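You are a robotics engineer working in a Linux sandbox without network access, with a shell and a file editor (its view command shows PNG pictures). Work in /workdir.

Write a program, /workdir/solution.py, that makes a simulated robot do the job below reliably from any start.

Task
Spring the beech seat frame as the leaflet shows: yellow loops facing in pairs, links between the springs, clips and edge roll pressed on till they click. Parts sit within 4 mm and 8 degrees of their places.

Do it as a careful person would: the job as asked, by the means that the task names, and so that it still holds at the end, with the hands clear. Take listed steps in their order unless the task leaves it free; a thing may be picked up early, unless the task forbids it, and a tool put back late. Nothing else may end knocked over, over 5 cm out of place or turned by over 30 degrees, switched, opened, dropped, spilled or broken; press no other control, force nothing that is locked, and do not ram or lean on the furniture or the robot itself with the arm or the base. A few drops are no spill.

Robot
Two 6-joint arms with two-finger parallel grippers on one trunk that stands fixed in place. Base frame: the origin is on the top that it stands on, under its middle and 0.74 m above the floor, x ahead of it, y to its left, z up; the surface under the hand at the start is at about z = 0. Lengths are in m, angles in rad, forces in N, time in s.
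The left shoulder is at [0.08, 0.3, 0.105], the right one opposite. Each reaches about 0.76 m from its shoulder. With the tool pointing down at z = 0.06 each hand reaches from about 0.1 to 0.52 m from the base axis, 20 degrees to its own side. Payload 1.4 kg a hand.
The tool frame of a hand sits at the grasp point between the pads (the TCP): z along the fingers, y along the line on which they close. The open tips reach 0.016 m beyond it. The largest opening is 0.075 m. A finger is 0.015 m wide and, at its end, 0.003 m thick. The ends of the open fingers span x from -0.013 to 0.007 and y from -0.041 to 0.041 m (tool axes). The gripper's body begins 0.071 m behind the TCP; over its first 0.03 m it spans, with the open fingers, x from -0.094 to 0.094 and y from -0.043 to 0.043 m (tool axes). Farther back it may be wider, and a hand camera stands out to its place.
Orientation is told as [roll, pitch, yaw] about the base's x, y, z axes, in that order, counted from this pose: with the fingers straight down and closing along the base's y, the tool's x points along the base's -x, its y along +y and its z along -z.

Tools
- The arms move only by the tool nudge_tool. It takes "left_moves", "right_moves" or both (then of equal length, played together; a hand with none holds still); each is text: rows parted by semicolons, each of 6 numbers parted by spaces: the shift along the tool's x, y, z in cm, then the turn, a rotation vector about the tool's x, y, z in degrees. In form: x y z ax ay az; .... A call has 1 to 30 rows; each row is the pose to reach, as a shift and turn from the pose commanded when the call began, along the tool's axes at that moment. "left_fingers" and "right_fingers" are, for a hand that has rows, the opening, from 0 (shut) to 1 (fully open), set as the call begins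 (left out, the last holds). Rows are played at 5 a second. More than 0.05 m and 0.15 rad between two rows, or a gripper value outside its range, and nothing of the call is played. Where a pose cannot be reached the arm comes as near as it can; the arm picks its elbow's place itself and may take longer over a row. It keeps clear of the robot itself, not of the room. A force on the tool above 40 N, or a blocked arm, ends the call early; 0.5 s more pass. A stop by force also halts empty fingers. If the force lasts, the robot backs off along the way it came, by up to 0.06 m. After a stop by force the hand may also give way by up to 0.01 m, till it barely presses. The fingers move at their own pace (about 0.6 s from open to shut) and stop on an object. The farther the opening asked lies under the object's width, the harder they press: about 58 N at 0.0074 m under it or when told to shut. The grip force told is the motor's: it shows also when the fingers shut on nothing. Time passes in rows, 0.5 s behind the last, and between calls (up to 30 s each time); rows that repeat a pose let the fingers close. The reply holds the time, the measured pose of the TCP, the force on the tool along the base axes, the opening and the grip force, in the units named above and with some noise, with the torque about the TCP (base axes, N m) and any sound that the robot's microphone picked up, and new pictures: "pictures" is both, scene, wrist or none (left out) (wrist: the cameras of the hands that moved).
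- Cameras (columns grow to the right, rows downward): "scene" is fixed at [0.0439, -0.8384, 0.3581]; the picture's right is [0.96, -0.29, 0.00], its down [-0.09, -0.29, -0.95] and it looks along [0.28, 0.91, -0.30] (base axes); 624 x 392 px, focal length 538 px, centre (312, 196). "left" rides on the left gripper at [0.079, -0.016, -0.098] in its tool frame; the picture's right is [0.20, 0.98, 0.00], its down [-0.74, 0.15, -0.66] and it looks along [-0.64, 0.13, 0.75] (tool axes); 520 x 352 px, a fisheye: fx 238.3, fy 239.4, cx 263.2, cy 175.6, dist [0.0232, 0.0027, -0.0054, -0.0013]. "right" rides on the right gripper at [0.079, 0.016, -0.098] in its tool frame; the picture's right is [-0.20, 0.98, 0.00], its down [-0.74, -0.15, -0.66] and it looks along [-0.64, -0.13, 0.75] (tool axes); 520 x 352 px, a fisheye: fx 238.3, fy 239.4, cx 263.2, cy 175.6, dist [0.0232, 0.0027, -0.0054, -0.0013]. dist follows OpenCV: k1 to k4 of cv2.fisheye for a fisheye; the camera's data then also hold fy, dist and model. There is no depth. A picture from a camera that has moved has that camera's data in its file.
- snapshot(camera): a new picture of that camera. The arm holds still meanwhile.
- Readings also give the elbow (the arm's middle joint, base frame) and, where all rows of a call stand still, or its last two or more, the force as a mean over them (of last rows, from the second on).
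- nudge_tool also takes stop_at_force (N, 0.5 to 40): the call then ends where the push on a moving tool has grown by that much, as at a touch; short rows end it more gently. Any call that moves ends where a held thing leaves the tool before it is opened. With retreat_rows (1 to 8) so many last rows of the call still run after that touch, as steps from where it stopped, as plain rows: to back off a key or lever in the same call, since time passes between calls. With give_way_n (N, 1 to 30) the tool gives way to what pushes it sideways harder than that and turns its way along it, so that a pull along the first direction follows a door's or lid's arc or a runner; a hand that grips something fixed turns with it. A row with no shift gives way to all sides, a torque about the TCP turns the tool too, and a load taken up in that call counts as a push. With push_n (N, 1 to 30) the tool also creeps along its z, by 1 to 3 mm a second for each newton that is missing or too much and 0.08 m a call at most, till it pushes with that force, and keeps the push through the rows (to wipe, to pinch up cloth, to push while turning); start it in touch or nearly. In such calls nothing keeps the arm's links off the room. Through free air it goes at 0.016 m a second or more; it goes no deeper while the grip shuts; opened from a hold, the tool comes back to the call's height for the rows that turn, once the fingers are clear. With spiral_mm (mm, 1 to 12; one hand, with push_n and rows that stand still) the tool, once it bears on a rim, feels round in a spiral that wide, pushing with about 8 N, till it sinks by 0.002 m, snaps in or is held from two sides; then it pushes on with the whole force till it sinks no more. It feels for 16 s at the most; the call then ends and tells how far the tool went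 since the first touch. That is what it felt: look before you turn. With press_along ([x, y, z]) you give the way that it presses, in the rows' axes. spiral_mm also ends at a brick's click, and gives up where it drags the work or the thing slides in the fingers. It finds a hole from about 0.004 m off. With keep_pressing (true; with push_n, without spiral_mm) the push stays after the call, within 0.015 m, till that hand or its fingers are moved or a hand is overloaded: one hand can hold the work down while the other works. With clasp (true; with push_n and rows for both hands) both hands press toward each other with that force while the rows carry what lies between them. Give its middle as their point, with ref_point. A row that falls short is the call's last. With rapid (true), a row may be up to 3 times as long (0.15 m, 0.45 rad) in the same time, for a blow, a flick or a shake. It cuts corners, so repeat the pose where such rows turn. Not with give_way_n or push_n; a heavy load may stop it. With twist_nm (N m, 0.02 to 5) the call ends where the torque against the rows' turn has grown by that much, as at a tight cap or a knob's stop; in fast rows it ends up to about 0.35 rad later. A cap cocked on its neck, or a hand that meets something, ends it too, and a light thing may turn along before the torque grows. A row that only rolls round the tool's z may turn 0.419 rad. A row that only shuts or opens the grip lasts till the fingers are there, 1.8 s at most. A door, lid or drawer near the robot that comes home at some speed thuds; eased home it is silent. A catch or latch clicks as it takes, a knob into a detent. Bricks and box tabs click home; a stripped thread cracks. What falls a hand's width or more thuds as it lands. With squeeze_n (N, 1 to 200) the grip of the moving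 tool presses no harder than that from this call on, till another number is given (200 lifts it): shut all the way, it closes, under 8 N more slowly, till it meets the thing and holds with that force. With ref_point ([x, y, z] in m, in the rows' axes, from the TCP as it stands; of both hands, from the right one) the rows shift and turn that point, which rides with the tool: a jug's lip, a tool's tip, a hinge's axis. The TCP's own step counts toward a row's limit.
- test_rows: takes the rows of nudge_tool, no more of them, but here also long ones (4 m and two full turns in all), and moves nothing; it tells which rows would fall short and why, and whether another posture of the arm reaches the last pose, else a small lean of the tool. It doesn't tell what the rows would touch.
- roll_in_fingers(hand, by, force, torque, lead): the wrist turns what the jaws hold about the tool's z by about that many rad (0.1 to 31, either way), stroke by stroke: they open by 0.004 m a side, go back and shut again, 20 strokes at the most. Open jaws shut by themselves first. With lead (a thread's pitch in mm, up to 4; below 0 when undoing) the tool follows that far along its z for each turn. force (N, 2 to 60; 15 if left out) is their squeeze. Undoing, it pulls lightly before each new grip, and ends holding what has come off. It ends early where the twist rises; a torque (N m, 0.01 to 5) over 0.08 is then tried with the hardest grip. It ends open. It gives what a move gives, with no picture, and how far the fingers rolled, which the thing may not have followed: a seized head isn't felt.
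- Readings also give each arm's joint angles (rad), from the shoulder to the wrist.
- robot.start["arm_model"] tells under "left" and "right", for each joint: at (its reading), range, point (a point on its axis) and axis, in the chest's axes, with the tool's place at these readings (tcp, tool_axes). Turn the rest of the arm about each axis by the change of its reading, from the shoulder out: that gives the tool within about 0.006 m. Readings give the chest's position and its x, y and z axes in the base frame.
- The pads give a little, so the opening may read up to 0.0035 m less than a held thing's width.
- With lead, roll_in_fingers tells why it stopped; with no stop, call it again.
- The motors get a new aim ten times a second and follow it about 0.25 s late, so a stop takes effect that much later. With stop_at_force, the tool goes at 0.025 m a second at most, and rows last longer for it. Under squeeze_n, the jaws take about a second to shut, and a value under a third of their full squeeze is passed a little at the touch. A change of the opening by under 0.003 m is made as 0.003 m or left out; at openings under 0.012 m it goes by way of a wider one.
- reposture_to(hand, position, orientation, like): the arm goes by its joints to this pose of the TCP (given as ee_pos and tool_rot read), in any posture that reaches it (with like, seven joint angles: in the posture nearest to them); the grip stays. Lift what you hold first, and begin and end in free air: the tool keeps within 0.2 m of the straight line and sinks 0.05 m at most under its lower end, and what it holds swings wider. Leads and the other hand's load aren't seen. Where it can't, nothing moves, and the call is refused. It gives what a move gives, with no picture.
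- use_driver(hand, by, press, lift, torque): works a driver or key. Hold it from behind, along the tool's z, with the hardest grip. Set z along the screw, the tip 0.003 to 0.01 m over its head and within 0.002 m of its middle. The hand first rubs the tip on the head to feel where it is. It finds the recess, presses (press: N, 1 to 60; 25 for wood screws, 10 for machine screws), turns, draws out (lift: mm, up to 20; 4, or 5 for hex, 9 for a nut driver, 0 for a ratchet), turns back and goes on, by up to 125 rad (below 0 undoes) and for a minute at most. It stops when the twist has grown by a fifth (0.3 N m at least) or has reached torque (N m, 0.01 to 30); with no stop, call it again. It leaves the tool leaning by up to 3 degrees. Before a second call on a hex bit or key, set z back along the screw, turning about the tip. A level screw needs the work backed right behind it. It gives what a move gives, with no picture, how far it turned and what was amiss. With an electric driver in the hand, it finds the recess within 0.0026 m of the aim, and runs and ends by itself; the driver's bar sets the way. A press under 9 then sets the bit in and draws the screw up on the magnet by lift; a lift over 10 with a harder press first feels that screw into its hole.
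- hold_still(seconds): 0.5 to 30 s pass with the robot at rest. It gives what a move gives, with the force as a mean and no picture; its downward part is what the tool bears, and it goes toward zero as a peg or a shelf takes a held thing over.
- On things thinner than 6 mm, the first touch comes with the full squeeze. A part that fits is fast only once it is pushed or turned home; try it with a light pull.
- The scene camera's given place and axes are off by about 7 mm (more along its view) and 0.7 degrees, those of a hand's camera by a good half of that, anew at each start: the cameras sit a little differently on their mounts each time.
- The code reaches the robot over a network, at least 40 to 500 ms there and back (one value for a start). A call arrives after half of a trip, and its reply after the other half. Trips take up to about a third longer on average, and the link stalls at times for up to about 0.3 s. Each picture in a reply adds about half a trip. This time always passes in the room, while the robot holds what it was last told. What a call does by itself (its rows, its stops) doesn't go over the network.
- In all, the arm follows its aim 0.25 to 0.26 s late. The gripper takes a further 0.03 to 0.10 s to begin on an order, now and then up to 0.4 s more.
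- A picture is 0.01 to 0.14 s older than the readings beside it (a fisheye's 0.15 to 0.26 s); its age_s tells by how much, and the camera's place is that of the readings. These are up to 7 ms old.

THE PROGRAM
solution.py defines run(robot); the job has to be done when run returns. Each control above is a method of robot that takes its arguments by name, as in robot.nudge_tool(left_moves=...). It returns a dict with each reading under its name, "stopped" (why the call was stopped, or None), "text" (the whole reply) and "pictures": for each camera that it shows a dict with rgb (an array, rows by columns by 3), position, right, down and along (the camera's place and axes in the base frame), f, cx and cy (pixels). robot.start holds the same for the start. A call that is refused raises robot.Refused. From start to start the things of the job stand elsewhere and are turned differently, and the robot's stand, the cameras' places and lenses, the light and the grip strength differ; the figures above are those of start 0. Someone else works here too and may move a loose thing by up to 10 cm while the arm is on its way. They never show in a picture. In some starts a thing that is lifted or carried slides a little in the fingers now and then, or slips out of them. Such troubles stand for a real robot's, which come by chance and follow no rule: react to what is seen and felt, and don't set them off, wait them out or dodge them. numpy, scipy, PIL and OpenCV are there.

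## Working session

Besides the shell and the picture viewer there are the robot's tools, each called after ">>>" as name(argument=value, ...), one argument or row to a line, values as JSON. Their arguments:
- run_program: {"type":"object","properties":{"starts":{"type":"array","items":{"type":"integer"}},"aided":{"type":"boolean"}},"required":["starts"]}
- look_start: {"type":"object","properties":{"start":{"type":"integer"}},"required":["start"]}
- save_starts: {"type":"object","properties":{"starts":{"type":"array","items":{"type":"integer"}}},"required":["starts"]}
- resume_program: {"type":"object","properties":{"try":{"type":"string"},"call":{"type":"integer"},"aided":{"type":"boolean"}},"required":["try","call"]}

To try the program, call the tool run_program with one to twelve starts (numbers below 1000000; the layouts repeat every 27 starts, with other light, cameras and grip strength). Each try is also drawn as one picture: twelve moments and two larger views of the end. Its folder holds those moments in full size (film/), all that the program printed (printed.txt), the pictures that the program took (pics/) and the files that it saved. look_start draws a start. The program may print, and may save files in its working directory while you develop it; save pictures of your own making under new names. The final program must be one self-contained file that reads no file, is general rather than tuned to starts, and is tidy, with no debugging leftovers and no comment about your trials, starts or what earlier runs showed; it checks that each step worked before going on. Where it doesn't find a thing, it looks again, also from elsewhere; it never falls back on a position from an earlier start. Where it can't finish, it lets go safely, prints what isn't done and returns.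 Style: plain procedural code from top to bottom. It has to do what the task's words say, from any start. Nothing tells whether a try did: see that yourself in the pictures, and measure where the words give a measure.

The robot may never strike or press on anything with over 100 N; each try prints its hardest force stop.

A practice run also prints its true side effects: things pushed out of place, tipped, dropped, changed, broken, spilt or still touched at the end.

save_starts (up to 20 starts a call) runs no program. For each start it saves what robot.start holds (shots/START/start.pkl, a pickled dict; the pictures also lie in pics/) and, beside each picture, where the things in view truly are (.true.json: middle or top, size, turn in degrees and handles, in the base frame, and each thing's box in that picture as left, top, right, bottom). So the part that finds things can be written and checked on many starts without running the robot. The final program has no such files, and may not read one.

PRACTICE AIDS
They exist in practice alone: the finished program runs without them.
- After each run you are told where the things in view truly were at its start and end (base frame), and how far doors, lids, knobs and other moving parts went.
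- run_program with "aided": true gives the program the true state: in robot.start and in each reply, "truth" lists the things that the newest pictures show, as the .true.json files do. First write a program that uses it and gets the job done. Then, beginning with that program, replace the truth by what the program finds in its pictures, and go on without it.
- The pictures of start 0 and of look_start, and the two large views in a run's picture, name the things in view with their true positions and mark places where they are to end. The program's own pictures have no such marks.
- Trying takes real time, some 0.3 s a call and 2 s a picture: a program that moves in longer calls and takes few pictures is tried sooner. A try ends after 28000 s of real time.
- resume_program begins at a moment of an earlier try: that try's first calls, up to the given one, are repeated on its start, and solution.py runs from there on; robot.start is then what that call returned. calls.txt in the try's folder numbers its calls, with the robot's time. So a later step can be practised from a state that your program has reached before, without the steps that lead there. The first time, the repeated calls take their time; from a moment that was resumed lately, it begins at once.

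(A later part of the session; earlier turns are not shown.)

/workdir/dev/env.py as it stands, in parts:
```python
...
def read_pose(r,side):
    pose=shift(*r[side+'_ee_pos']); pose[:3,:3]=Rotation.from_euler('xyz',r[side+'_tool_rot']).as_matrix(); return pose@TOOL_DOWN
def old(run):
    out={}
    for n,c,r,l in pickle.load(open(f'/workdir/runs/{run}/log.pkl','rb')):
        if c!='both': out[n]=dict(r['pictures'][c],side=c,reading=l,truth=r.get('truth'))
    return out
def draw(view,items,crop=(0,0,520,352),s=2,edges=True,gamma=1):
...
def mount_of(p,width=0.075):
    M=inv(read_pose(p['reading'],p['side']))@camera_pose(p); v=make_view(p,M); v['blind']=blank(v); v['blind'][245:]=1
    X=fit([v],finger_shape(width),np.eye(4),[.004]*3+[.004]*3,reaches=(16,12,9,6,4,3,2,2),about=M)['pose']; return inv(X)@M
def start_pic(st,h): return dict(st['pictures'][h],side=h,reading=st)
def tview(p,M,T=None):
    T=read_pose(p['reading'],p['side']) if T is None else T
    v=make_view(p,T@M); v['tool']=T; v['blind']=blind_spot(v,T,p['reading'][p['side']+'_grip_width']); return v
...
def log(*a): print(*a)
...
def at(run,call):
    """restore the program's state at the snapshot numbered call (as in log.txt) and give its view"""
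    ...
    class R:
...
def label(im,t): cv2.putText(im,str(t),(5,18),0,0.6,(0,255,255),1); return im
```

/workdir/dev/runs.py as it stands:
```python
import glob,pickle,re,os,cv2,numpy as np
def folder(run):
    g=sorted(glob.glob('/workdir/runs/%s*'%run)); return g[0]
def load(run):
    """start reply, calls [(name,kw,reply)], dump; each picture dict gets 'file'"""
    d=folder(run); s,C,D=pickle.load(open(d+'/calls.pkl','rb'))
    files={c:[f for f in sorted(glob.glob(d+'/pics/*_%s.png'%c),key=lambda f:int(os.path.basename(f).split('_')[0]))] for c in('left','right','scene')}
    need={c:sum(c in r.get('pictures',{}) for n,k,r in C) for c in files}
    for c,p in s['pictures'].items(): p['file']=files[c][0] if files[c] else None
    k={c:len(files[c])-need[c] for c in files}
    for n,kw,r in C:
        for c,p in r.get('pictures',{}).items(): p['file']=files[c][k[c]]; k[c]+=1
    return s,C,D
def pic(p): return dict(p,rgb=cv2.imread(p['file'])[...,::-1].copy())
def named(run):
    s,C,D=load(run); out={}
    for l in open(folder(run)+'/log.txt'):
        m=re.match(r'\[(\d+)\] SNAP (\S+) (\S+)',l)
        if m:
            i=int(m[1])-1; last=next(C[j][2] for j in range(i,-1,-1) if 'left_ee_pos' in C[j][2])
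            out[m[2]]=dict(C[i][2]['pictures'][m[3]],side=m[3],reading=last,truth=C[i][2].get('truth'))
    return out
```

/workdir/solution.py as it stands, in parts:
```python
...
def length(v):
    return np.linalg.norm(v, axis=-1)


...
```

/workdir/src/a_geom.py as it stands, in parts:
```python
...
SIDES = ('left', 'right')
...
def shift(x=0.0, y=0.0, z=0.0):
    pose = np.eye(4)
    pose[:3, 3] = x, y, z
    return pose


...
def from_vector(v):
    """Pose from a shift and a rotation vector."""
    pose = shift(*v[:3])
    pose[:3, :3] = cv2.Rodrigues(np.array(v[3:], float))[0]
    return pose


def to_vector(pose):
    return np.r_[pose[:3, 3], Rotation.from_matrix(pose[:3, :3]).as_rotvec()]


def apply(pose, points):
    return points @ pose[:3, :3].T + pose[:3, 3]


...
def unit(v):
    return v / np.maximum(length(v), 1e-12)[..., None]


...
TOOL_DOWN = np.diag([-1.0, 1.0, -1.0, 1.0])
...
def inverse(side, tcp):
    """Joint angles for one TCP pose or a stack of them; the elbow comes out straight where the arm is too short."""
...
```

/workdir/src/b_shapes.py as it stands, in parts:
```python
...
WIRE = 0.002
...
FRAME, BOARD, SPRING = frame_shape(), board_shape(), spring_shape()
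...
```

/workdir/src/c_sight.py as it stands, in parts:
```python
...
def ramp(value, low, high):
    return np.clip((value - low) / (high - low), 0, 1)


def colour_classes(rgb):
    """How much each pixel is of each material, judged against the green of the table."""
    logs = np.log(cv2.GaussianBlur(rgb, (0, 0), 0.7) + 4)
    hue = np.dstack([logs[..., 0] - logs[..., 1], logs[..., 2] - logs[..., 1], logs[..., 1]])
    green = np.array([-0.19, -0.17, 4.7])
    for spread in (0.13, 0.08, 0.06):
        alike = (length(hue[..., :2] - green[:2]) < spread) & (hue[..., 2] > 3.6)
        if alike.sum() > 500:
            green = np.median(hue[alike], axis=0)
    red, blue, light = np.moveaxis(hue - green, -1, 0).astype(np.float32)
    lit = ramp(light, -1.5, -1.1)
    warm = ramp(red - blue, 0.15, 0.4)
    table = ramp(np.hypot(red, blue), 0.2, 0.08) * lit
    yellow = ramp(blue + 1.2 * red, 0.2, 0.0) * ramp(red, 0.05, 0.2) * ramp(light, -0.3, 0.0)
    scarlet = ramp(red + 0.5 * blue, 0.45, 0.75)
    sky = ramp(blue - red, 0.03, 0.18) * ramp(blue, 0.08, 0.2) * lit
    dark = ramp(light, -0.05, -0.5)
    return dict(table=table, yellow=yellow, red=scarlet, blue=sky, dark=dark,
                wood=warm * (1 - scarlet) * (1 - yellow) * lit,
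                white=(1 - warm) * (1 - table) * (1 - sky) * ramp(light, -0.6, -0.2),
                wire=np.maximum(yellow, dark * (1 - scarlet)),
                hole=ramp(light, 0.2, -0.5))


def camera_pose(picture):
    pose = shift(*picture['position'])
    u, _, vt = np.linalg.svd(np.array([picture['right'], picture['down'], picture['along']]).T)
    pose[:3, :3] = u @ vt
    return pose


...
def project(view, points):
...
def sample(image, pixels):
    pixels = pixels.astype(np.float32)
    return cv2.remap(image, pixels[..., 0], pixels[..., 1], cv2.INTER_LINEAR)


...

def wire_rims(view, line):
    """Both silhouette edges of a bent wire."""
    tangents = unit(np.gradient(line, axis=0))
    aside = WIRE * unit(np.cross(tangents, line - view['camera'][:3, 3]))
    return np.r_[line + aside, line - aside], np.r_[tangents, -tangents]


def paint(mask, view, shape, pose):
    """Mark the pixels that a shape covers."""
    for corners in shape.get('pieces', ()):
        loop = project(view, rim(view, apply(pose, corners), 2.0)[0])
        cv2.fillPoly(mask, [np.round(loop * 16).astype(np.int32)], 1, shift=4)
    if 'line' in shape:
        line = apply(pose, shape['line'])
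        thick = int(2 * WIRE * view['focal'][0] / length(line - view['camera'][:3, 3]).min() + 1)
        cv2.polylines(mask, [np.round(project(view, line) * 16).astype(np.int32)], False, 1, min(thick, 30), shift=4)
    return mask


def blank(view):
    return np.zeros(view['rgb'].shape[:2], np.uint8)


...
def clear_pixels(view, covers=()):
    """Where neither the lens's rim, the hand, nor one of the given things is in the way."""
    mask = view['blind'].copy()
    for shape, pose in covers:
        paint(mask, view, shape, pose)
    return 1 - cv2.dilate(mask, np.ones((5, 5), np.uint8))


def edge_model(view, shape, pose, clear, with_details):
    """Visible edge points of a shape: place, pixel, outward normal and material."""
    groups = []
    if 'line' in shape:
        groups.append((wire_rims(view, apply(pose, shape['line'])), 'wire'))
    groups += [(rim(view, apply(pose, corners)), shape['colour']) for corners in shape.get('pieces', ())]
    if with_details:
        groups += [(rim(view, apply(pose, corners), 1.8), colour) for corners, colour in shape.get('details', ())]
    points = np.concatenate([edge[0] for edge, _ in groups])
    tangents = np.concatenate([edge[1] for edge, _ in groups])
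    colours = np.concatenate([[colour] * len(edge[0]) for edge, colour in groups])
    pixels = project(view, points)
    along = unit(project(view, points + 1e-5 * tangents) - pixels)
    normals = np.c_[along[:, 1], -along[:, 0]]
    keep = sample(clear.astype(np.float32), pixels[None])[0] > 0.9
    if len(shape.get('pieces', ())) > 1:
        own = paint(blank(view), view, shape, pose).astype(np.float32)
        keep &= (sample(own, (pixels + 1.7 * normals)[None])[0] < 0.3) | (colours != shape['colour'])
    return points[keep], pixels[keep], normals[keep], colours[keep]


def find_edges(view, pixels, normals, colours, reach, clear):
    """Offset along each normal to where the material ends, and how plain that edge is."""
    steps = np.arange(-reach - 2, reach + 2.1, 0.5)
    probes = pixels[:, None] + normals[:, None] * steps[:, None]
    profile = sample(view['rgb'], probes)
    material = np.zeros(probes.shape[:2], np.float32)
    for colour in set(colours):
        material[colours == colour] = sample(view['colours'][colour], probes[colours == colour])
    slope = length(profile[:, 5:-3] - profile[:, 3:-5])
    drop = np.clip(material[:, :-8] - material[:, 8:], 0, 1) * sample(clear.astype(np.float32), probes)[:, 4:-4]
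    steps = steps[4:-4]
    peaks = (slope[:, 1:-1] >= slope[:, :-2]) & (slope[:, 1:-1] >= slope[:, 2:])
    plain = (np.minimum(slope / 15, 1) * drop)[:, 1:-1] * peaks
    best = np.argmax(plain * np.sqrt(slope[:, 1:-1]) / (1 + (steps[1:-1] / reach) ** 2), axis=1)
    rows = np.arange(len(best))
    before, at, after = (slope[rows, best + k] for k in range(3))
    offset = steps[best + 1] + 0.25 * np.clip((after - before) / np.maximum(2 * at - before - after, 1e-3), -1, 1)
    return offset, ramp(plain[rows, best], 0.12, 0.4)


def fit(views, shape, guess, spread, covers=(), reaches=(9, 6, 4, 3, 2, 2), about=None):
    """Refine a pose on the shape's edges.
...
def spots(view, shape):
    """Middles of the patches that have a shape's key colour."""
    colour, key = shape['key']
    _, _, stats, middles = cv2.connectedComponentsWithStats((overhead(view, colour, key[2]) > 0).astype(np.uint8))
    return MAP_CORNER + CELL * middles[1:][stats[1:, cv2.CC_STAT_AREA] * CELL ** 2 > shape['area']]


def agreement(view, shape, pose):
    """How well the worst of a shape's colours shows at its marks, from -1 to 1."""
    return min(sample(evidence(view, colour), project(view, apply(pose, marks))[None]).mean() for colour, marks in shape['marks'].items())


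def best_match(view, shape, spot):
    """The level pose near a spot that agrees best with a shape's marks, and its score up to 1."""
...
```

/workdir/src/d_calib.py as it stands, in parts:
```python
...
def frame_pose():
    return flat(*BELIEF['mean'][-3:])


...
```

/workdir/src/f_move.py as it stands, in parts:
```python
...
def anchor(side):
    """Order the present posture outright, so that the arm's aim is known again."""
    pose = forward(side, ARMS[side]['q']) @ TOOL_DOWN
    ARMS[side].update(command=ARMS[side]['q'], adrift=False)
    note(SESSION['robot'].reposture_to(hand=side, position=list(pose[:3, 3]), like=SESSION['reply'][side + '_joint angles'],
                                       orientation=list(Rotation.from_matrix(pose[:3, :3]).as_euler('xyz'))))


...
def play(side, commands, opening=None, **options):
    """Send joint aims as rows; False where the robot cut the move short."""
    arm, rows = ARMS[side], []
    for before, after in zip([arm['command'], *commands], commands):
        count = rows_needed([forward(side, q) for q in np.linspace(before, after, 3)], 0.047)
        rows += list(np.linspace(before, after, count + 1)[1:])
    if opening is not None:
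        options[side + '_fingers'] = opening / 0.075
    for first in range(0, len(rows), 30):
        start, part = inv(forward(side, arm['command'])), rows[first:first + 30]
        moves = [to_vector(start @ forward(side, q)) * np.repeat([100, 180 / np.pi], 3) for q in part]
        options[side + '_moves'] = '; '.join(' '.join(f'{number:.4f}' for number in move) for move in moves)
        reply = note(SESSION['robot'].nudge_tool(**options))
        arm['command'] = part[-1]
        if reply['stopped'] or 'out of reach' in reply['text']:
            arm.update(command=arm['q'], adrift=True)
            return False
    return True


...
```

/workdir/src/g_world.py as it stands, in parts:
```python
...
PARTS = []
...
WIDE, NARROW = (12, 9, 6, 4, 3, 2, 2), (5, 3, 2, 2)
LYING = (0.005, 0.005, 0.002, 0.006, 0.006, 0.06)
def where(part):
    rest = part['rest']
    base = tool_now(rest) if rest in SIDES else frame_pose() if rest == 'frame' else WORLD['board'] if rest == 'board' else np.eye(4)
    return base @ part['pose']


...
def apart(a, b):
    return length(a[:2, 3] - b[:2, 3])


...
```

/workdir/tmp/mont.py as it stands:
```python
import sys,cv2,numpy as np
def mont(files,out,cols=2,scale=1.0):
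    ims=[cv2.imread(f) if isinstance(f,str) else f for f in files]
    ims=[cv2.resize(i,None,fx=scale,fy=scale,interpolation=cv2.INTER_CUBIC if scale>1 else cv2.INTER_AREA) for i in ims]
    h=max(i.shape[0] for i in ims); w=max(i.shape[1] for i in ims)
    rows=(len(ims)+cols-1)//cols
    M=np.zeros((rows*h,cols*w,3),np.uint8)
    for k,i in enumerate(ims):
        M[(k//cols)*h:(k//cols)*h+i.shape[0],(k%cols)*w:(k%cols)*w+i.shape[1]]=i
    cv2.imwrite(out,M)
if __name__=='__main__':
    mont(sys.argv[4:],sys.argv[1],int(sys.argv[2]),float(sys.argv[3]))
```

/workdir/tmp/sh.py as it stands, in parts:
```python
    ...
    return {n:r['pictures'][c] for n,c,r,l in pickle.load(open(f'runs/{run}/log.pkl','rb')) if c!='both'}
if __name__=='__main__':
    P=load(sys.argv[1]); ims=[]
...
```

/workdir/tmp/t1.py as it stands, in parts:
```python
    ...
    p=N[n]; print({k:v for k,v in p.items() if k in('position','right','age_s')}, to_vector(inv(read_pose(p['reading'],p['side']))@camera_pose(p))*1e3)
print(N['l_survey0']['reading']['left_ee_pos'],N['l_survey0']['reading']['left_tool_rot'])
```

View /workdir/tmp/m.png

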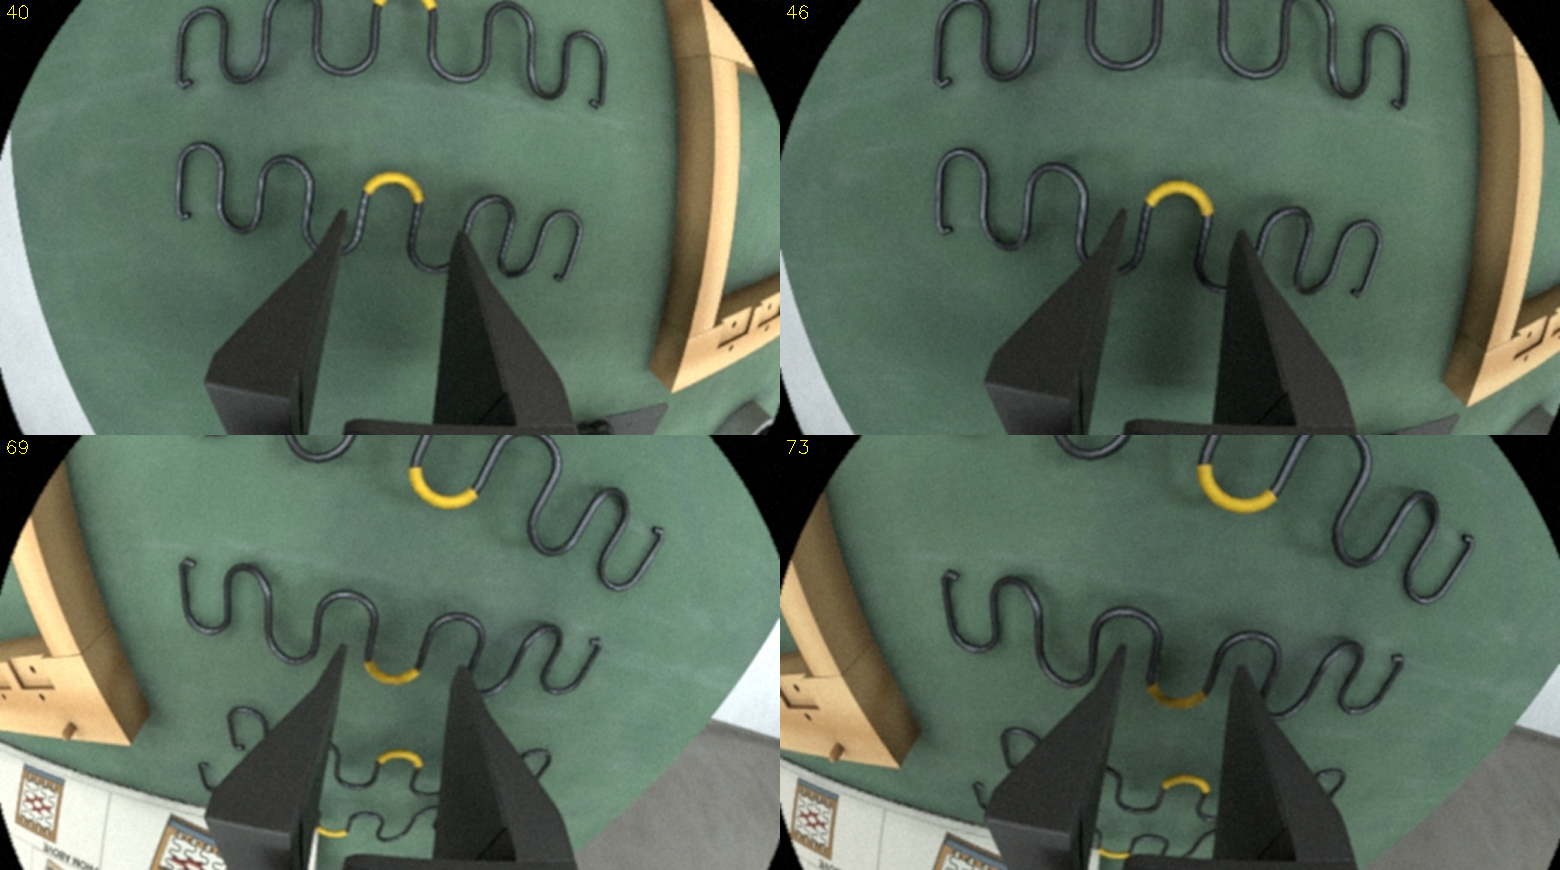

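```bash
cd /workdir; for d in runs/012_start* runs/009_start* runs/017_start0; do echo $d $(stat -c %y $d/solution.py | cut -c12-19) $(stat -c %y $(ls $d/pics/*.png | head -1) | cut -c12-19) $(stat -c %y $(ls $d/pics/*.png | tail -1) | cut -c12-19) $(stat -c %y $d/printed.txt | cut -c12-19) $(ls $d/pics/*.png | wc -l) $(wc -l < $d/calls.txt); done
cat > tmp/w3.py <<'E'
exec(open('/workdir/dev/env.py').read())
def hue(rgb):
    logs = np.log(cv2.GaussianBlur(rgb, (0, 0), 0.7) + 4)
    hue = np.dstack([logs[..., 0] - logs[..., 1], logs[..., 2] - logs[..., 1], logs[..., 1]])
    green = np.array([-0.19, -0.17, 4.7])
    for spread in (0.13, 0.08, 0.06):
        alike = (length(hue[..., :2] - green[:2]) < spread) & (hue[..., 2] > 3.6)
        if alike.sum() > 500: green = np.median(hue[alike], axis=0)
    return hue-green,green
ims=[]
L=[at('017',c)['rgb'] for c in (46,73)]
for run,n in (('012_start2','l_spring1'),('012_start4','r_spring1'),('012_start11','l_spring1'),('012_start3','l_spring1')):
    o=old(run); k=[x for x in o if x.endswith('spring1')][0]; L.append(o[k]['rgb'].astype(np.float32))
for rgb in L:
    h,g=hue(rgb); print(g)
    c=(slice(40,230),slice(90,450))
    ims.append(rgb[c][...,::-1].astype(np.uint8))
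    for k in range(2): ims.append(np.dstack([np.clip(128+h[...,k]*400,0,255)[c].astype(np.uint8)]*3))
    ims.append(np.dstack([np.clip(170+h[...,2]*100,0,255)[c].astype(np.uint8)]*3))
mont(ims,'tmp/m.png',4,1.1)
E
python3 tmp/w3.py
```

```text
runs/012_start0 06:55:56 00:00:00 00:00:00 06:55:56 51 154
runs/012_start11 06:56:18 00:00:00 00:00:00 06:56:18 55 170
runs/012_start2 06:55:56 00:00:00 00:00:00 06:55:56 51 154
runs/012_start3 06:55:55 00:00:00 00:00:00 06:57:03 25 70
runs/012_start4 06:55:57 00:00:00 00:00:00 06:55:57 51 154
runs/009_start0 06:47:41 00:00:00 00:00:00 06:47:42 43 88
runs/009_start1 06:47:43 00:00:00 00:00:00 06:47:43 43 88
runs/009_start2 06:48:08 00:00:00 00:00:00 06:48:08 43 88
runs/009_start3 06:47:40 00:00:00 00:00:00 06:47:40 45 92
runs/009_start4 06:47:42 00:00:00 00:00:00 06:47:42 43 88
runs/009_start9 06:48:07 00:00:00 00:00:00 06:48:08 41 84
runs/017_start0 07:55:45 00:00:00 00:00:00 07:55:45 101 344Traceback (most recent call last):
  File "/workdir/tmp/w3.py", line 13, in <module>
    o=old(run); k=[x for x in o if x.endswith('spring1')][0]; L.append(o[k]['rgb'].astype(np.float32))
  File "<string>", line 11, in old
FileNotFoundError: [Errno 2] No such file or directory: '/workdir/runs/012_start3/log.pkl'
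```

View /workdir/tmp/m.png

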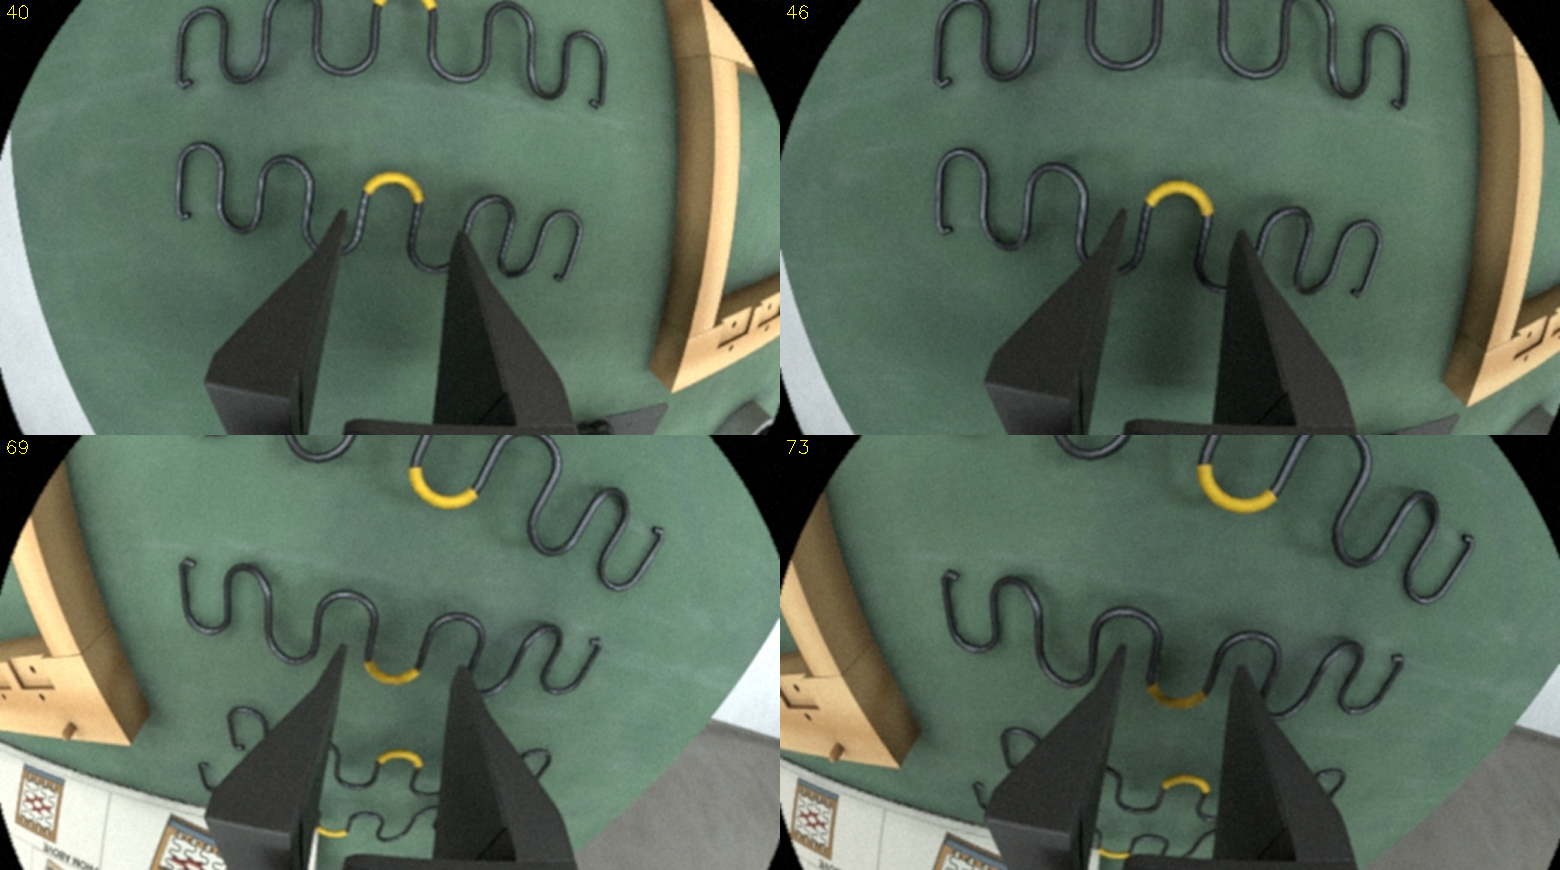

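```bash
cd /workdir; sed -i "s/,('012_start3','l_spring1')//" tmp/w3.py; python3 tmp/w3.py
```

```text
[-0.25 -0.16  4.71]
[-0.24 -0.16  4.7 ]
[-0.19 -0.17  4.59]
[-0.27 -0.13  4.64]
[-0.16 -0.16  4.67]
```

View /workdir/tmp/m.png

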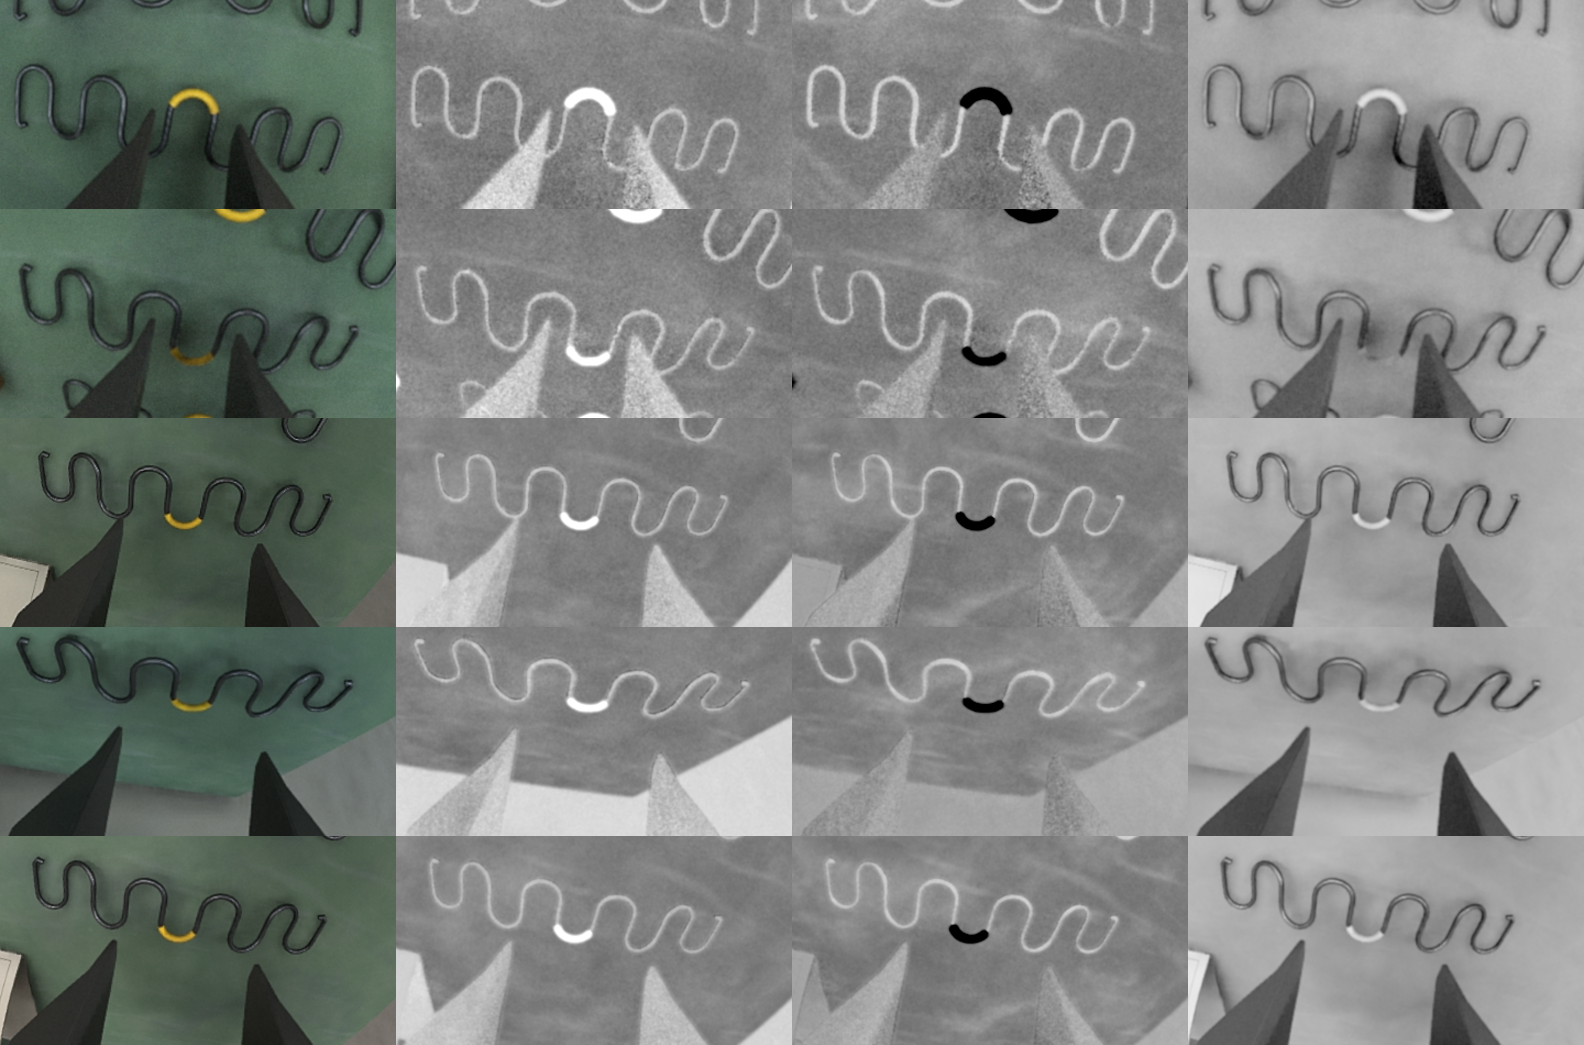

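```bash
cd /workdir; cat > tmp/w4.py <<'E'
exec(open('/workdir/dev/env.py').read())
exec(open('tmp/w3.py').read().split('ims=[]')[0].split('\n',1)[1])
for c in (46,73,79,85):
    v=at('017',c); p=min([p for p in PARTS if p['shape'] is SPRING],key=lambda p:apart(where(p),v['tool']))
    f=fit([v],SPRING,where(p),LYING,reaches=WIDE[1:]); h,g=hue(v['rgb'])
    px=project(v,apply(f['pose'],SPRING['line'][96:104])); print(c,'yellow',np.median(sample(h.astype(np.float32),px[None])[0],axis=0))
import collections
s,C,D=runs.load('017')
for i,_ in D['views'][10:16]+D['views'][60::8]:
    v=at('017',i); h,g=hue(v['rgb']); m=paint(blank(v),v,FRAME,frame_pose()); m=cv2.erode(m,np.ones((7,7)))*(1-v['blind'])>0
    if m.sum()<500: continue
    x=h[m]; y=x[:,1]+1.2*x[:,0]; 
    print(i,m.sum(),'lit',np.median(x[x[:,2]>0.3],axis=0),'dark',np.median(x[x[:,2]<-0.2],axis=0),'y pct',np.percentile(y,[0.1,1,5,50]),'blue pct',np.percentile(x[:,1],[0.1,1,5,50,99]))
E
python3 tmp/w4.py 2>&1 | grep -v Warn
```

```text
46 yellow [ 0.4  -0.92  0.51]
73 yellow [ 0.44 -0.95 -0.36]
79 yellow [ 0.41 -0.89 -0.43]
85 yellow [ 0.43 -0.95 -0.44]
25 28281 lit [ 0.39 -0.13  0.43] dark [ 0.42 -0.29 -0.52] y pct [0.09 0.18 0.23 0.32] blue pct [-0.58 -0.35 -0.29 -0.16 -0.09]
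27 25363 lit [ 0.38 -0.13  0.48] dark [ 0.43 -0.25 -0.44] y pct [0.17 0.22 0.23 0.31] blue pct [-0.44 -0.3  -0.25 -0.14 -0.04]
29 24663 lit [ 0.37 -0.12  0.52] dark [ 0.45 -0.27 -0.39] y pct [0.19 0.23 0.27 0.31] blue pct [-0.43 -0.33 -0.27 -0.13 -0.07]
32 24789 lit [ 0.39 -0.15  0.47] dark [ 0.43 -0.25 -0.4 ] y pct [0.12 0.22 0.26 0.31] blue pct [-0.59 -0.29 -0.25 -0.16 -0.09]
34 24202 lit [ 0.39 -0.14  0.55] dark [ 0.46 -0.27 -0.36] y pct [0.19 0.24 0.27 0.31] blue pct [-0.49 -0.33 -0.28 -0.15 -0.06]
36 26343 lit [ 0.38 -0.15  0.48] dark [ 0.44 -0.27 -0.36] y pct [0.2  0.23 0.26 0.31] blue pct [-0.41 -0.32 -0.26 -0.16 -0.1 ]
158 28237 lit [ 0.4  -0.16  0.58] dark [ 0.46 -0.28 -0.43] y pct [0.17 0.19 0.21 0.31] blue pct [-0.56 -0.41 -0.33 -0.21  0.05]
194 35075 lit [ 0.4  -0.16  0.54] dark [ 0.45 -0.3  -0.41] y pct [0.18 0.2  0.23 0.3 ] blue pct [-0.49 -0.38 -0.31 -0.18 -0.1 ]
232 27674 lit [ 0.39 -0.15  0.56] dark [ 0.45 -0.27 -0.39] y pct [0.19 0.23 0.25 0.3 ] blue pct [-0.58 -0.38 -0.3  -0.19 -0.04]
274 28047 lit [ 0.4  -0.17  0.5 ] dark [ 0.46 -0.3  -0.42] y pct [0.16 0.21 0.24 0.29] blue pct [-0.58 -0.41 -0.33 -0.23 -0.11]
309 30309 lit [ 0.38 -0.14  0.42] dark [ 0.42 -0.24 -0.37] y pct [0.13 0.19 0.24 0.32] blue pct [-0.52 -0.37 -0.3  -0.15  0.31]
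```

```bash
cd /workdir; python3 - <<'E'
import re
s=open('src/c_sight.py').read()
s=s.replace("""    yellow = ramp(blue + 1.2 * red, 0.2, 0.0) * ramp(red, 0.05, 0.2) * ramp(light, -0.3, 0.0)
""","""    lemon = -blue - 1.2 * red
    yellow = ramp(lemon, -0.2, 0.0) * ramp(red, 0.05, 0.2) * ramp(light + 2.5 * np.maximum(lemon, 0), -0.3, 0.0)
""")
s=s.replace("""    dark = ramp(light, -0.05, -0.5)
    return dict(table=table, yellow=yellow, red=scarlet, blue=sky, dark=dark,""","""    steel = cv2.GaussianBlur(np.where(yellow > 0.5, 0.3, np.maximum(blue, -0.2) - 0.08 * light), (0, 0), 0.8)
    streak = cv2.morphologyEx(steel, cv2.MORPH_TOPHAT, cv2.getStructuringElement(cv2.MORPH_ELLIPSE, (15, 15)))
    return dict(table=table, yellow=yellow, red=scarlet, blue=sky, dark=ramp(light, -0.05, -0.5),""")
s=s.replace("""                wire=np.maximum(yellow, dark * (1 - scarlet)),
""","""                wire=ramp(streak, 0.03, 0.1) * ramp(light - 2 * yellow, 0.3, 0), streak=cv2.GaussianBlur(streak, (0, 0), 1),
""")
s=s.replace('''def wire_rims(view, line):
    """Both silhouette edges of a bent wire."""
    tangents = unit(np.gradient(line, axis=0))
    aside = WIRE * unit(np.cross(tangents, line - view['camera'][:3, 3]))
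    return np.r_[line + aside, line - aside], np.r_[tangents, -tangents]


''','')
s=s.replace("""        groups.append((wire_rims(view, apply(pose, shape['line'])), 'wire'))""","""        line = apply(pose, shape['line'])
        groups.append(((line, unit(np.gradient(line, axis=0))), 'streak'))""")
s=s.replace('''    """Offset along each normal to where the material ends, and how plain that edge is."""''','''    """Offset along each normal to where the material ends, or to the middle of a wire, and how plain that is."""''')
s=s.replace("""    drop = np.clip(material[:, :-8] - material[:, 8:], 0, 1) * sample(clear.astype(np.float32), probes)[:, 4:-4]
""","""    drop = np.clip(material[:, :-8] - material[:, 8:], 0, 1)
    wire = colours == 'streak'
    slope[wire], drop[wire] = 200 * material[wire, 4:-4], ramp(material[wire, 4:-4], 0.03, 0.12)
    drop *= sample(clear.astype(np.float32), probes)[:, 4:-4]
""")
open('src/c_sight.py','w').write(s)
E
cat > tmp/w1.py <<'E'
exec(open('/workdir/dev/env.py').read())
ims=[]
for c in (40,46,54,69,73,79):
    v=at('017',c); p=min([p for p in PARTS if p['shape'] is SPRING],key=lambda p:apart(where(p),v['tool']))
    f=fit([v],SPRING,where(p),LYING,reaches=WIDE[1:]); print(c,round(f['share'],2),f['seen'],to_vector(f['pose'])*1e3,agreement(v,SPRING,f['pose']))
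    if c in(46,73):
        ims.append(label(draw(v,[(SPRING,f['pose'])],s=1.9,crop=(60,30,460,250)),c))
        ims.append(cv2.resize((np.dstack([v['colours']['wire']]*3)[30:250,60:460]*255).astype(np.uint8),None,fx=1.9,fy=1.9))
mont(ims,'tmp/m.png',2,1)
E
python3 tmp/w1.py; cat tmp/t3.py
```

```text
40 0.99 181 [ 249.29  482.57   -0.34    0.72   -2.9  -114.22] -0.12187525
46 0.95 174 [ 249.35  483.42    0.07    1.29   -1.51 -114.56] -0.13067058
54 0.96 173 [ 248.6   484.01   -0.49   -0.45   -1.25 -110.67] -0.15894654
69 0.95 181 [332.77 480.94  -0.7    3.44  -2.58  36.34] 0.25473908
73 0.92 176 [334.53 482.44   1.13   4.87  -1.37  37.1 ] 0.039327867
79 0.92 176 [333.19 483.66   1.48   6.78  -0.99  41.09] 0.055083506
exec(open('/workdir/dev/env.py').read())
run=sys.argv[1]; L=pickle.load(open(f'/workdir/runs/{run}/log.pkl','rb')); st=L[0][2]; N=old(run)
M={h:mount_of(start_pic(st,h)) for h in SIDES}
ims=[]
for n in [h+'_survey%d'%i for h in 'lr' for i in range(5)]:
    v=tview(N[n],M[N[n]['side']]); it=[]; out=[]; t=time.time()
    for S in (FRAME,BOARD,SPRING,LINK,ROLL):
        for sp in spots(v,S):
            X,sc=best_match(v,S,sp)
            if sc>0.15:
                f=fit([v],S,X,[.01,.01,.01,.04,.04,.05],reaches=(12,9,6,4,3,2,2) if S in(FRAME,BOARD) else (5,3,2,2))
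                out.append('%s %.2f/%.2f/%d'%(S['name'][:2],sc,f['share'],f['seen'])); it.append((S,f['pose']))
    print(n,'%.1fs'%(time.time()-t),'  '.join(out)); ims.append(draw(v,it,s=1.2,crop=(20,0,500,260)))
mont(ims[1:],'tmp/m.png',3,1)
```

View /workdir/tmp/m.png

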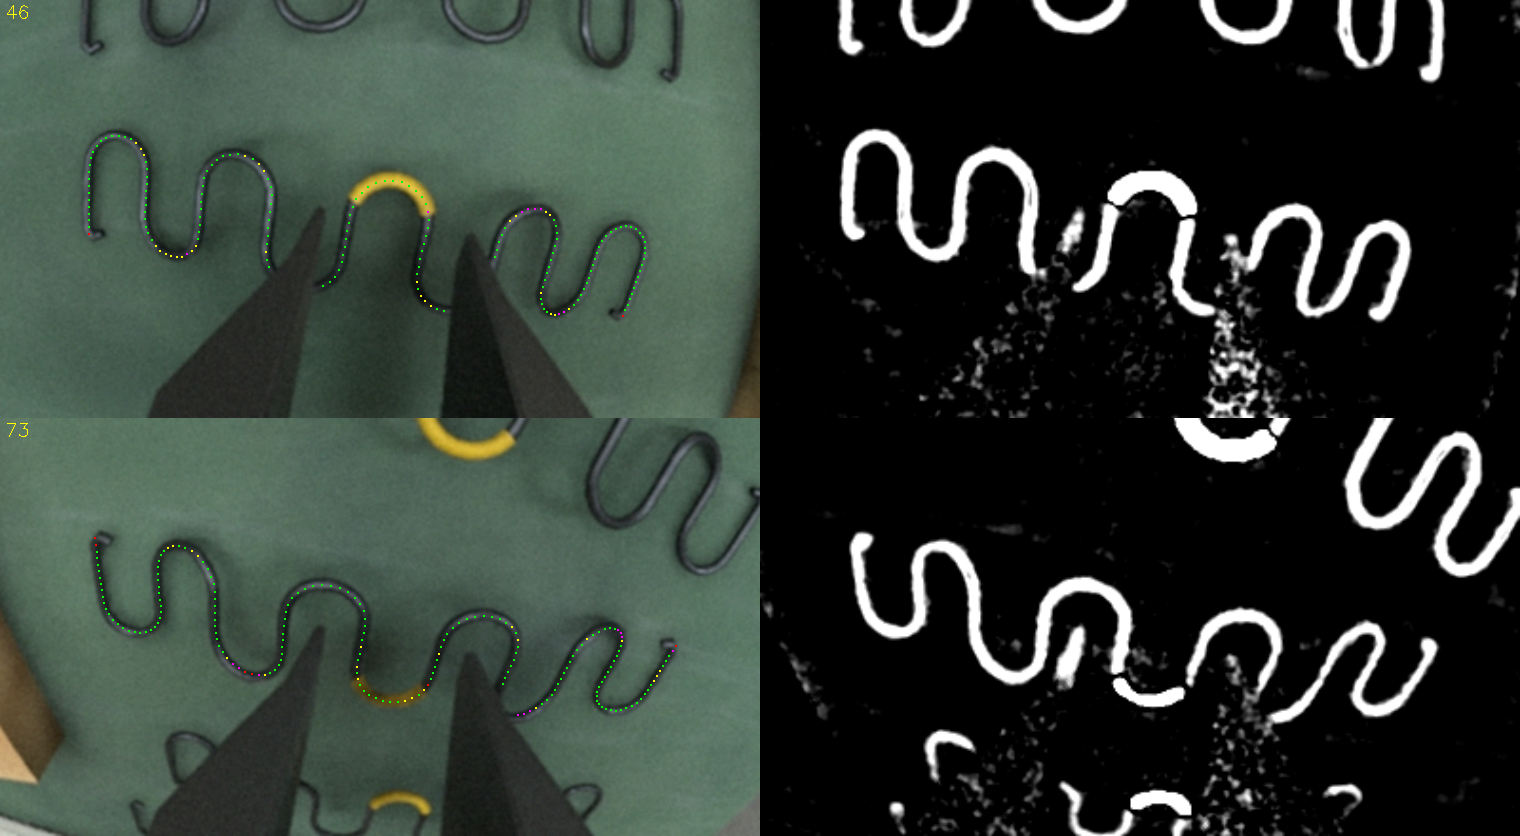

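```bash
cd /workdir; cat > tmp/s1.py <<'E'
exec(open('/workdir/dev/env.py').read())
items=[]
for c in (40,46,54,69,73,79,81,91):
    v=at('017',c); p=min([p for p in PARTS if p['shape'] is SPRING],key=lambda p:apart(where(p),v['tool']))
    items.append([v,fit([v],SPRING,where(p),LYING,reaches=WIDE[1:])['pose']])
for run in ('012_start0','012_start2','012_start4','012_start11'):
    L=pickle.load(open(f'/workdir/runs/{run}/log.pkl','rb')); st=L[0][2]; N=old(run); M={h:mount_of(start_pic(st,h)) for h in SIDES}
    for n in N:
        if 'spring' in n:
            v=tview(N[n],M[N[n]['side']])
            for sp in spots(v,SPRING):
                X,sc=best_match(v,SPRING,sp)
                if sc>0.2 and length(X[:3,3]-v['camera'][:3,3])<0.22:
                    f=fit([v],SPRING,X,[.01,.01,.01,.05,.05,.05],reaches=WIDE)
                    if f['share']>0.8: items.append([v,f['pose']])
print(len(items))
base=SPRING['line'].copy(); K=np.linspace(0,99.5,21); idx=np.abs(np.arange(200)-99.5)
B=np.array([np.interp(idx,K,e) for e in np.eye(len(K))]).T
x=np.zeros((len(K),3))
for it in range(4):
    n=x.size; N=n+6*len(items); H=np.zeros((N,N)); g=np.zeros(N); R=[]
    D=B@x; D[:,1]*=np.sign(base[:,1]); line=base+D
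    for k,(v,X) in enumerate(items):
        P=apply(X,line); px=project(v,P); t=unit(np.gradient(px,axis=0)); nn=np.c_[t[:,1],-t[:,0]]; cl=clear_pixels(v)
        o,w=find_edges(v,px,nn,np.array(['streak']*200),2,cl); w=w*(sample(cl.astype(np.float32),px[None])[0]>.9)/(1+(o/0.7)**2); w[[0,1,-1,-2]]=0
        J=np.zeros((200,N))
        for a in range(3):
            d=np.zeros((200,3)); d[:,a]=1e-4*(np.sign(base[:,1]) if a==1 else 1); J[:,a:n:3]=(((project(v,apply(X,line+d))-px)*nn).sum(1)/1e-4)[:,None]*B
        for j in range(6): J[:,n+6*k+j]=((project(v,apply(X@from_vector(np.eye(6)[j]*1e-5),line))-px)*nn).sum(1)/1e-5
        H+=J.T*w@J; g+=J.T*w@o; R.append(o[w>0.1])
    pr=np.tile([1/.0003**2,1/.00005**2,1/.001**2],len(K)); H[:n,:n]+=np.diag(pr); g[:n]-=pr*x.ravel(); d=np.linalg.solve(H+np.eye(N),g); x+=d[:n].reshape(-1,3)
    for k,itx in enumerate(items): itx[1]=itx[1]@from_vector(d[n+6*k:n+6*k+6])
    print(np.sqrt(np.mean(np.concatenate(R)**2)))
for k,xx in zip(K,x): b=base[int(99.5+k+.5) if k<99 else 199]; print(b*1e3,xx*1e3,(b[2]+xx[2])*1e3)
E
python3 tmp/s1.py
cat > tmp/m1.py <<'E'
exec(open('/workdir/dev/env.py').read())
def trace(run):
    s,C,D=runs.load(run); cmd={}; q={h:inverse(h,read_pose(s,h)) for h in SIDES}; out=[]
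    for i,(n,kw,r) in enumerate(C,1):
        if 'left_ee_pos' not in r: continue
        new={h:inverse(h,read_pose(r,h)) for h in SIDES}
        if n=='reposture_to':
            P=shift(*kw['position']); P[:3,:3]=Rotation.from_euler('xyz',kw['orientation']).as_matrix(); cmd[kw['hand']]=P@TOOL_DOWN
        if n=='nudge_tool':
            for h in SIDES:
                if h+'_moves' in kw:
                    rows=np.array([[float(x) for x in row.split()] for row in kw[h+'_moves'].split(';')])/np.repeat([100,180/np.pi],3)
                    path=np.array([inverse(h,cmd[h])]+[inverse(h,cmd[h]@from_vector(x)) for x in rows]); cmd[h]=cmd[h]@from_vector(rows[-1])
                    out.append(dict(i=i,h=h,path=path,q0=q[h],q1=new[h],r=r,kw=kw))
        q=new
    return out
if __name__=='__main__':
  np.set_printoptions(precision=0,formatter={'float':lambda x:'%5.0f'%x})
  for t in trace('017'):
    if 42<t['i']<80: print(t['i'],t['h'][0],len(t['path'])-1,'dcmd',(t['path'][-1]-t['path'][0])*1e3,'dq',(t['q1']-t['q0'])*1e3,'lead',(t['path'][-1]-t['q1'])*1e3)
E
python3 tmp/m1.py
```

```text
17
0.38152628146608447
0.22767381852008964
0.21942241750239466
0.2174724496429457
[19.91  1.31 18.6 ] [-0.07 -0.   -0.34] 18.262394074836365
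[14.68  9.99 18.6 ] [-0.01 -0.   -0.41] 18.185870947210628
[ 2.07 12.25 18.6 ] [ 0.01 -0.01  0.27] 18.870761854323092
[-10.98  12.72  18.6 ] [0.2  0.02 0.2 ] 18.795505276112582
[-19.59  21.7   18.6 ] [ 0.18  0.   -0.11] 18.491533453506978
[-15.93  33.61  18.6 ] [ 0.31 -0.02  0.03] 18.632302794880243
[-3.6  36.75 18.6 ] [ 0.08 -0.01 -0.18] 18.419244754155024
[ 9.48 36.96 18.54] [-0.37  0.03 -0.27] 18.273076881008162
[19.22 44.72 16.29] [-0.26  0.01  1.63] 17.917578555534163
[16.94 56.97 12.74] [-0.05 -0.01  0.59] 13.327213914483686
[ 5.13 61.25 11.5 ] [-0.1   0.   -0.36] 11.138912568769534
[-7.96 61.28 11.49] [0.23 0.01 0.33] 11.819005829936003
[-18.52  67.86   8.94] [ 0.26  0.01 -0.64] 8.300528348906209
[-17.92  80.3    4.11] [ 0.51 -0.01 -0.51] 3.605531402358245
[-6.65 85.75  2.  ] [ 0.08 -0.   -0.06] 1.9382368371330194
[ 6.44 85.75  2.  ] [-0.24  0.01  0.31] 2.3138780249304145
[17.81 91.01  2.  ] [-0.57  0.02 -0.01] 1.9895176910851293
[ 18.63 103.44   2.  ] [-0.12 -0.   -0.36] 1.6404038256416056
[  8.18 110.2    2.  ] [-0.06 -0.   -0.23] 1.7722132314178076
[ -4.91 110.25   2.  ] [ 0.   -0.    0.31] 2.3125158430936925
[-18.   110.25   2.  ] [ 0.   -0.   -0.19] 1.8054424830067075
43 l 4 dcmd [   -8    54    53  -101   -20   -13] dq [   -7    46    67  -106    -2    -3] lead [  -10    12     4    -7   -10   -18]
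44 l 2 dcmd [    0     3   -22    23    -2    -3] dq [   -3    12    -6     4    -4   -10] lead [   -7     3   -13    12    -9   -11]
45 l 2 dcmd [   15   -25    -3     4    18    21] dq [    4    -7    -5     1    -0     5] lead [    4   -15   -10    14    10     5]
47 l 8 dcmd [   -6   -25   -41    86     7   -10] dq [   -2   -52   -59   114     7    -7] lead [   -0    12     7   -14    10     2]
49 l 7 dcmd [    0     0     0     0     0     0] dq [    1   -11     8     2     7     7] lead [   -2    23    -0   -16     3    -5]
51 l 4 dcmd [   -8    64    63  -113   -24    -3] dq [   -3    79    53  -116    -8    -4] lead [   -7     8     9   -13   -13    -4]
52 l 2 dcmd [   -2   -39   -20    24    -5    12] dq [   -2   -23    -1     1    -7     4] lead [   -6    -9   -10    10   -11     4]
53 l 2 dcmd [   12    26    -0     2    21   -14] dq [   -1     9     0     4     1   -11] lead [    7     9   -11     8    10     2]
55 l 8 dcmd [   -6   -49   -44    87     8     4] dq [    3   -56   -68   116     8     8] lead [   -2    15    13   -20     9    -2]
57 l 4 dcmd [    8    41    69  -117     0    17] dq [    3    47    74  -119     1     9] lead [    3    10     9   -18     8     6]
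58 l 2 dcmd [  -10   -30   -21     0   -20     0] dq [   -5   -11    -1   -13    -3     1] lead [   -2    -9   -11    -5    -9     5]
59 l 2 dcmd [   10    26    -1    24    -1   -14] dq [    5     5    -2    10    -3   -10] lead [    3    12   -10     9    -7     1]
61 l 8 dcmd [   -8   -38   -47    91    18     2] dq [   -1   -44   -55   104     3    13] lead [   -4    18    -2    -4     8   -10]
63 l 4 dcmd [   -4    56    65  -105   -20   -11] dq [   -4    70    59  -105    -6   -11] lead [   -4     4     3    -5    -5   -10]
64 l 2 dcmd [   11   -34   -20    16    16    18] dq [    8   -22    -1     2     3    11] lead [   -1    -8   -15    10     8    -4]
65 l 2 dcmd [  -10    26    -5     2    -0   -11] dq [   -5     4     0    -3     2    -6] lead [   -6    14   -21    16     6    -9]
67 l 30 dcmd [  614   498 -1011   609   328 -2285] dq [  602   531 -1037   635   339 -2291] lead [    6   -19     5   -10    -5    -3]
68 l 5 dcmd [   16    32   250  -270    -6   -99] dq [   13    -9   267  -280    -4  -102] lead [    8    23   -12    -0    -7    -0]
70 l 4 dcmd [    4    26    60   -73    -3    -9] dq [    7    32    50   -68    -1    -5] lead [    5    17    -2    -6    -9    -4]
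71 l 2 dcmd [  -13   -35   -20    16    -2    14] dq [   -4    -0   -14     4    -2     6] lead [   -4   -18    -8     7    -9     3]
72 l 2 dcmd [   10    -5    20   -16     0   -14] dq [    4    -7     4    -4     1    -1] lead [    2   -16     8    -5    -9   -10]
74 l 8 dcmd [   -9    15   -65    84    -1     1] dq [   -7   -16   -64    87    -4    -6] lead [   -0    14     7    -8    -6    -3]
76 l 4 dcmd [    0    23    55   -78    19    15] dq [    0    25    53   -71     6     7] lead [   -0    12     9   -15     7     5]
77 l 2 dcmd [   -0   -29    -0    -8   -16   -14] dq [    0    -3     4   -11    -6    -7] lead [   -1   -14     6   -12    -4    -2]
78 l 2 dcmd [   -0    -1   -20    23    16    14] dq [   -1    -2    -5     6     5     6] lead [   -0   -14   -10     4     7     5]
```

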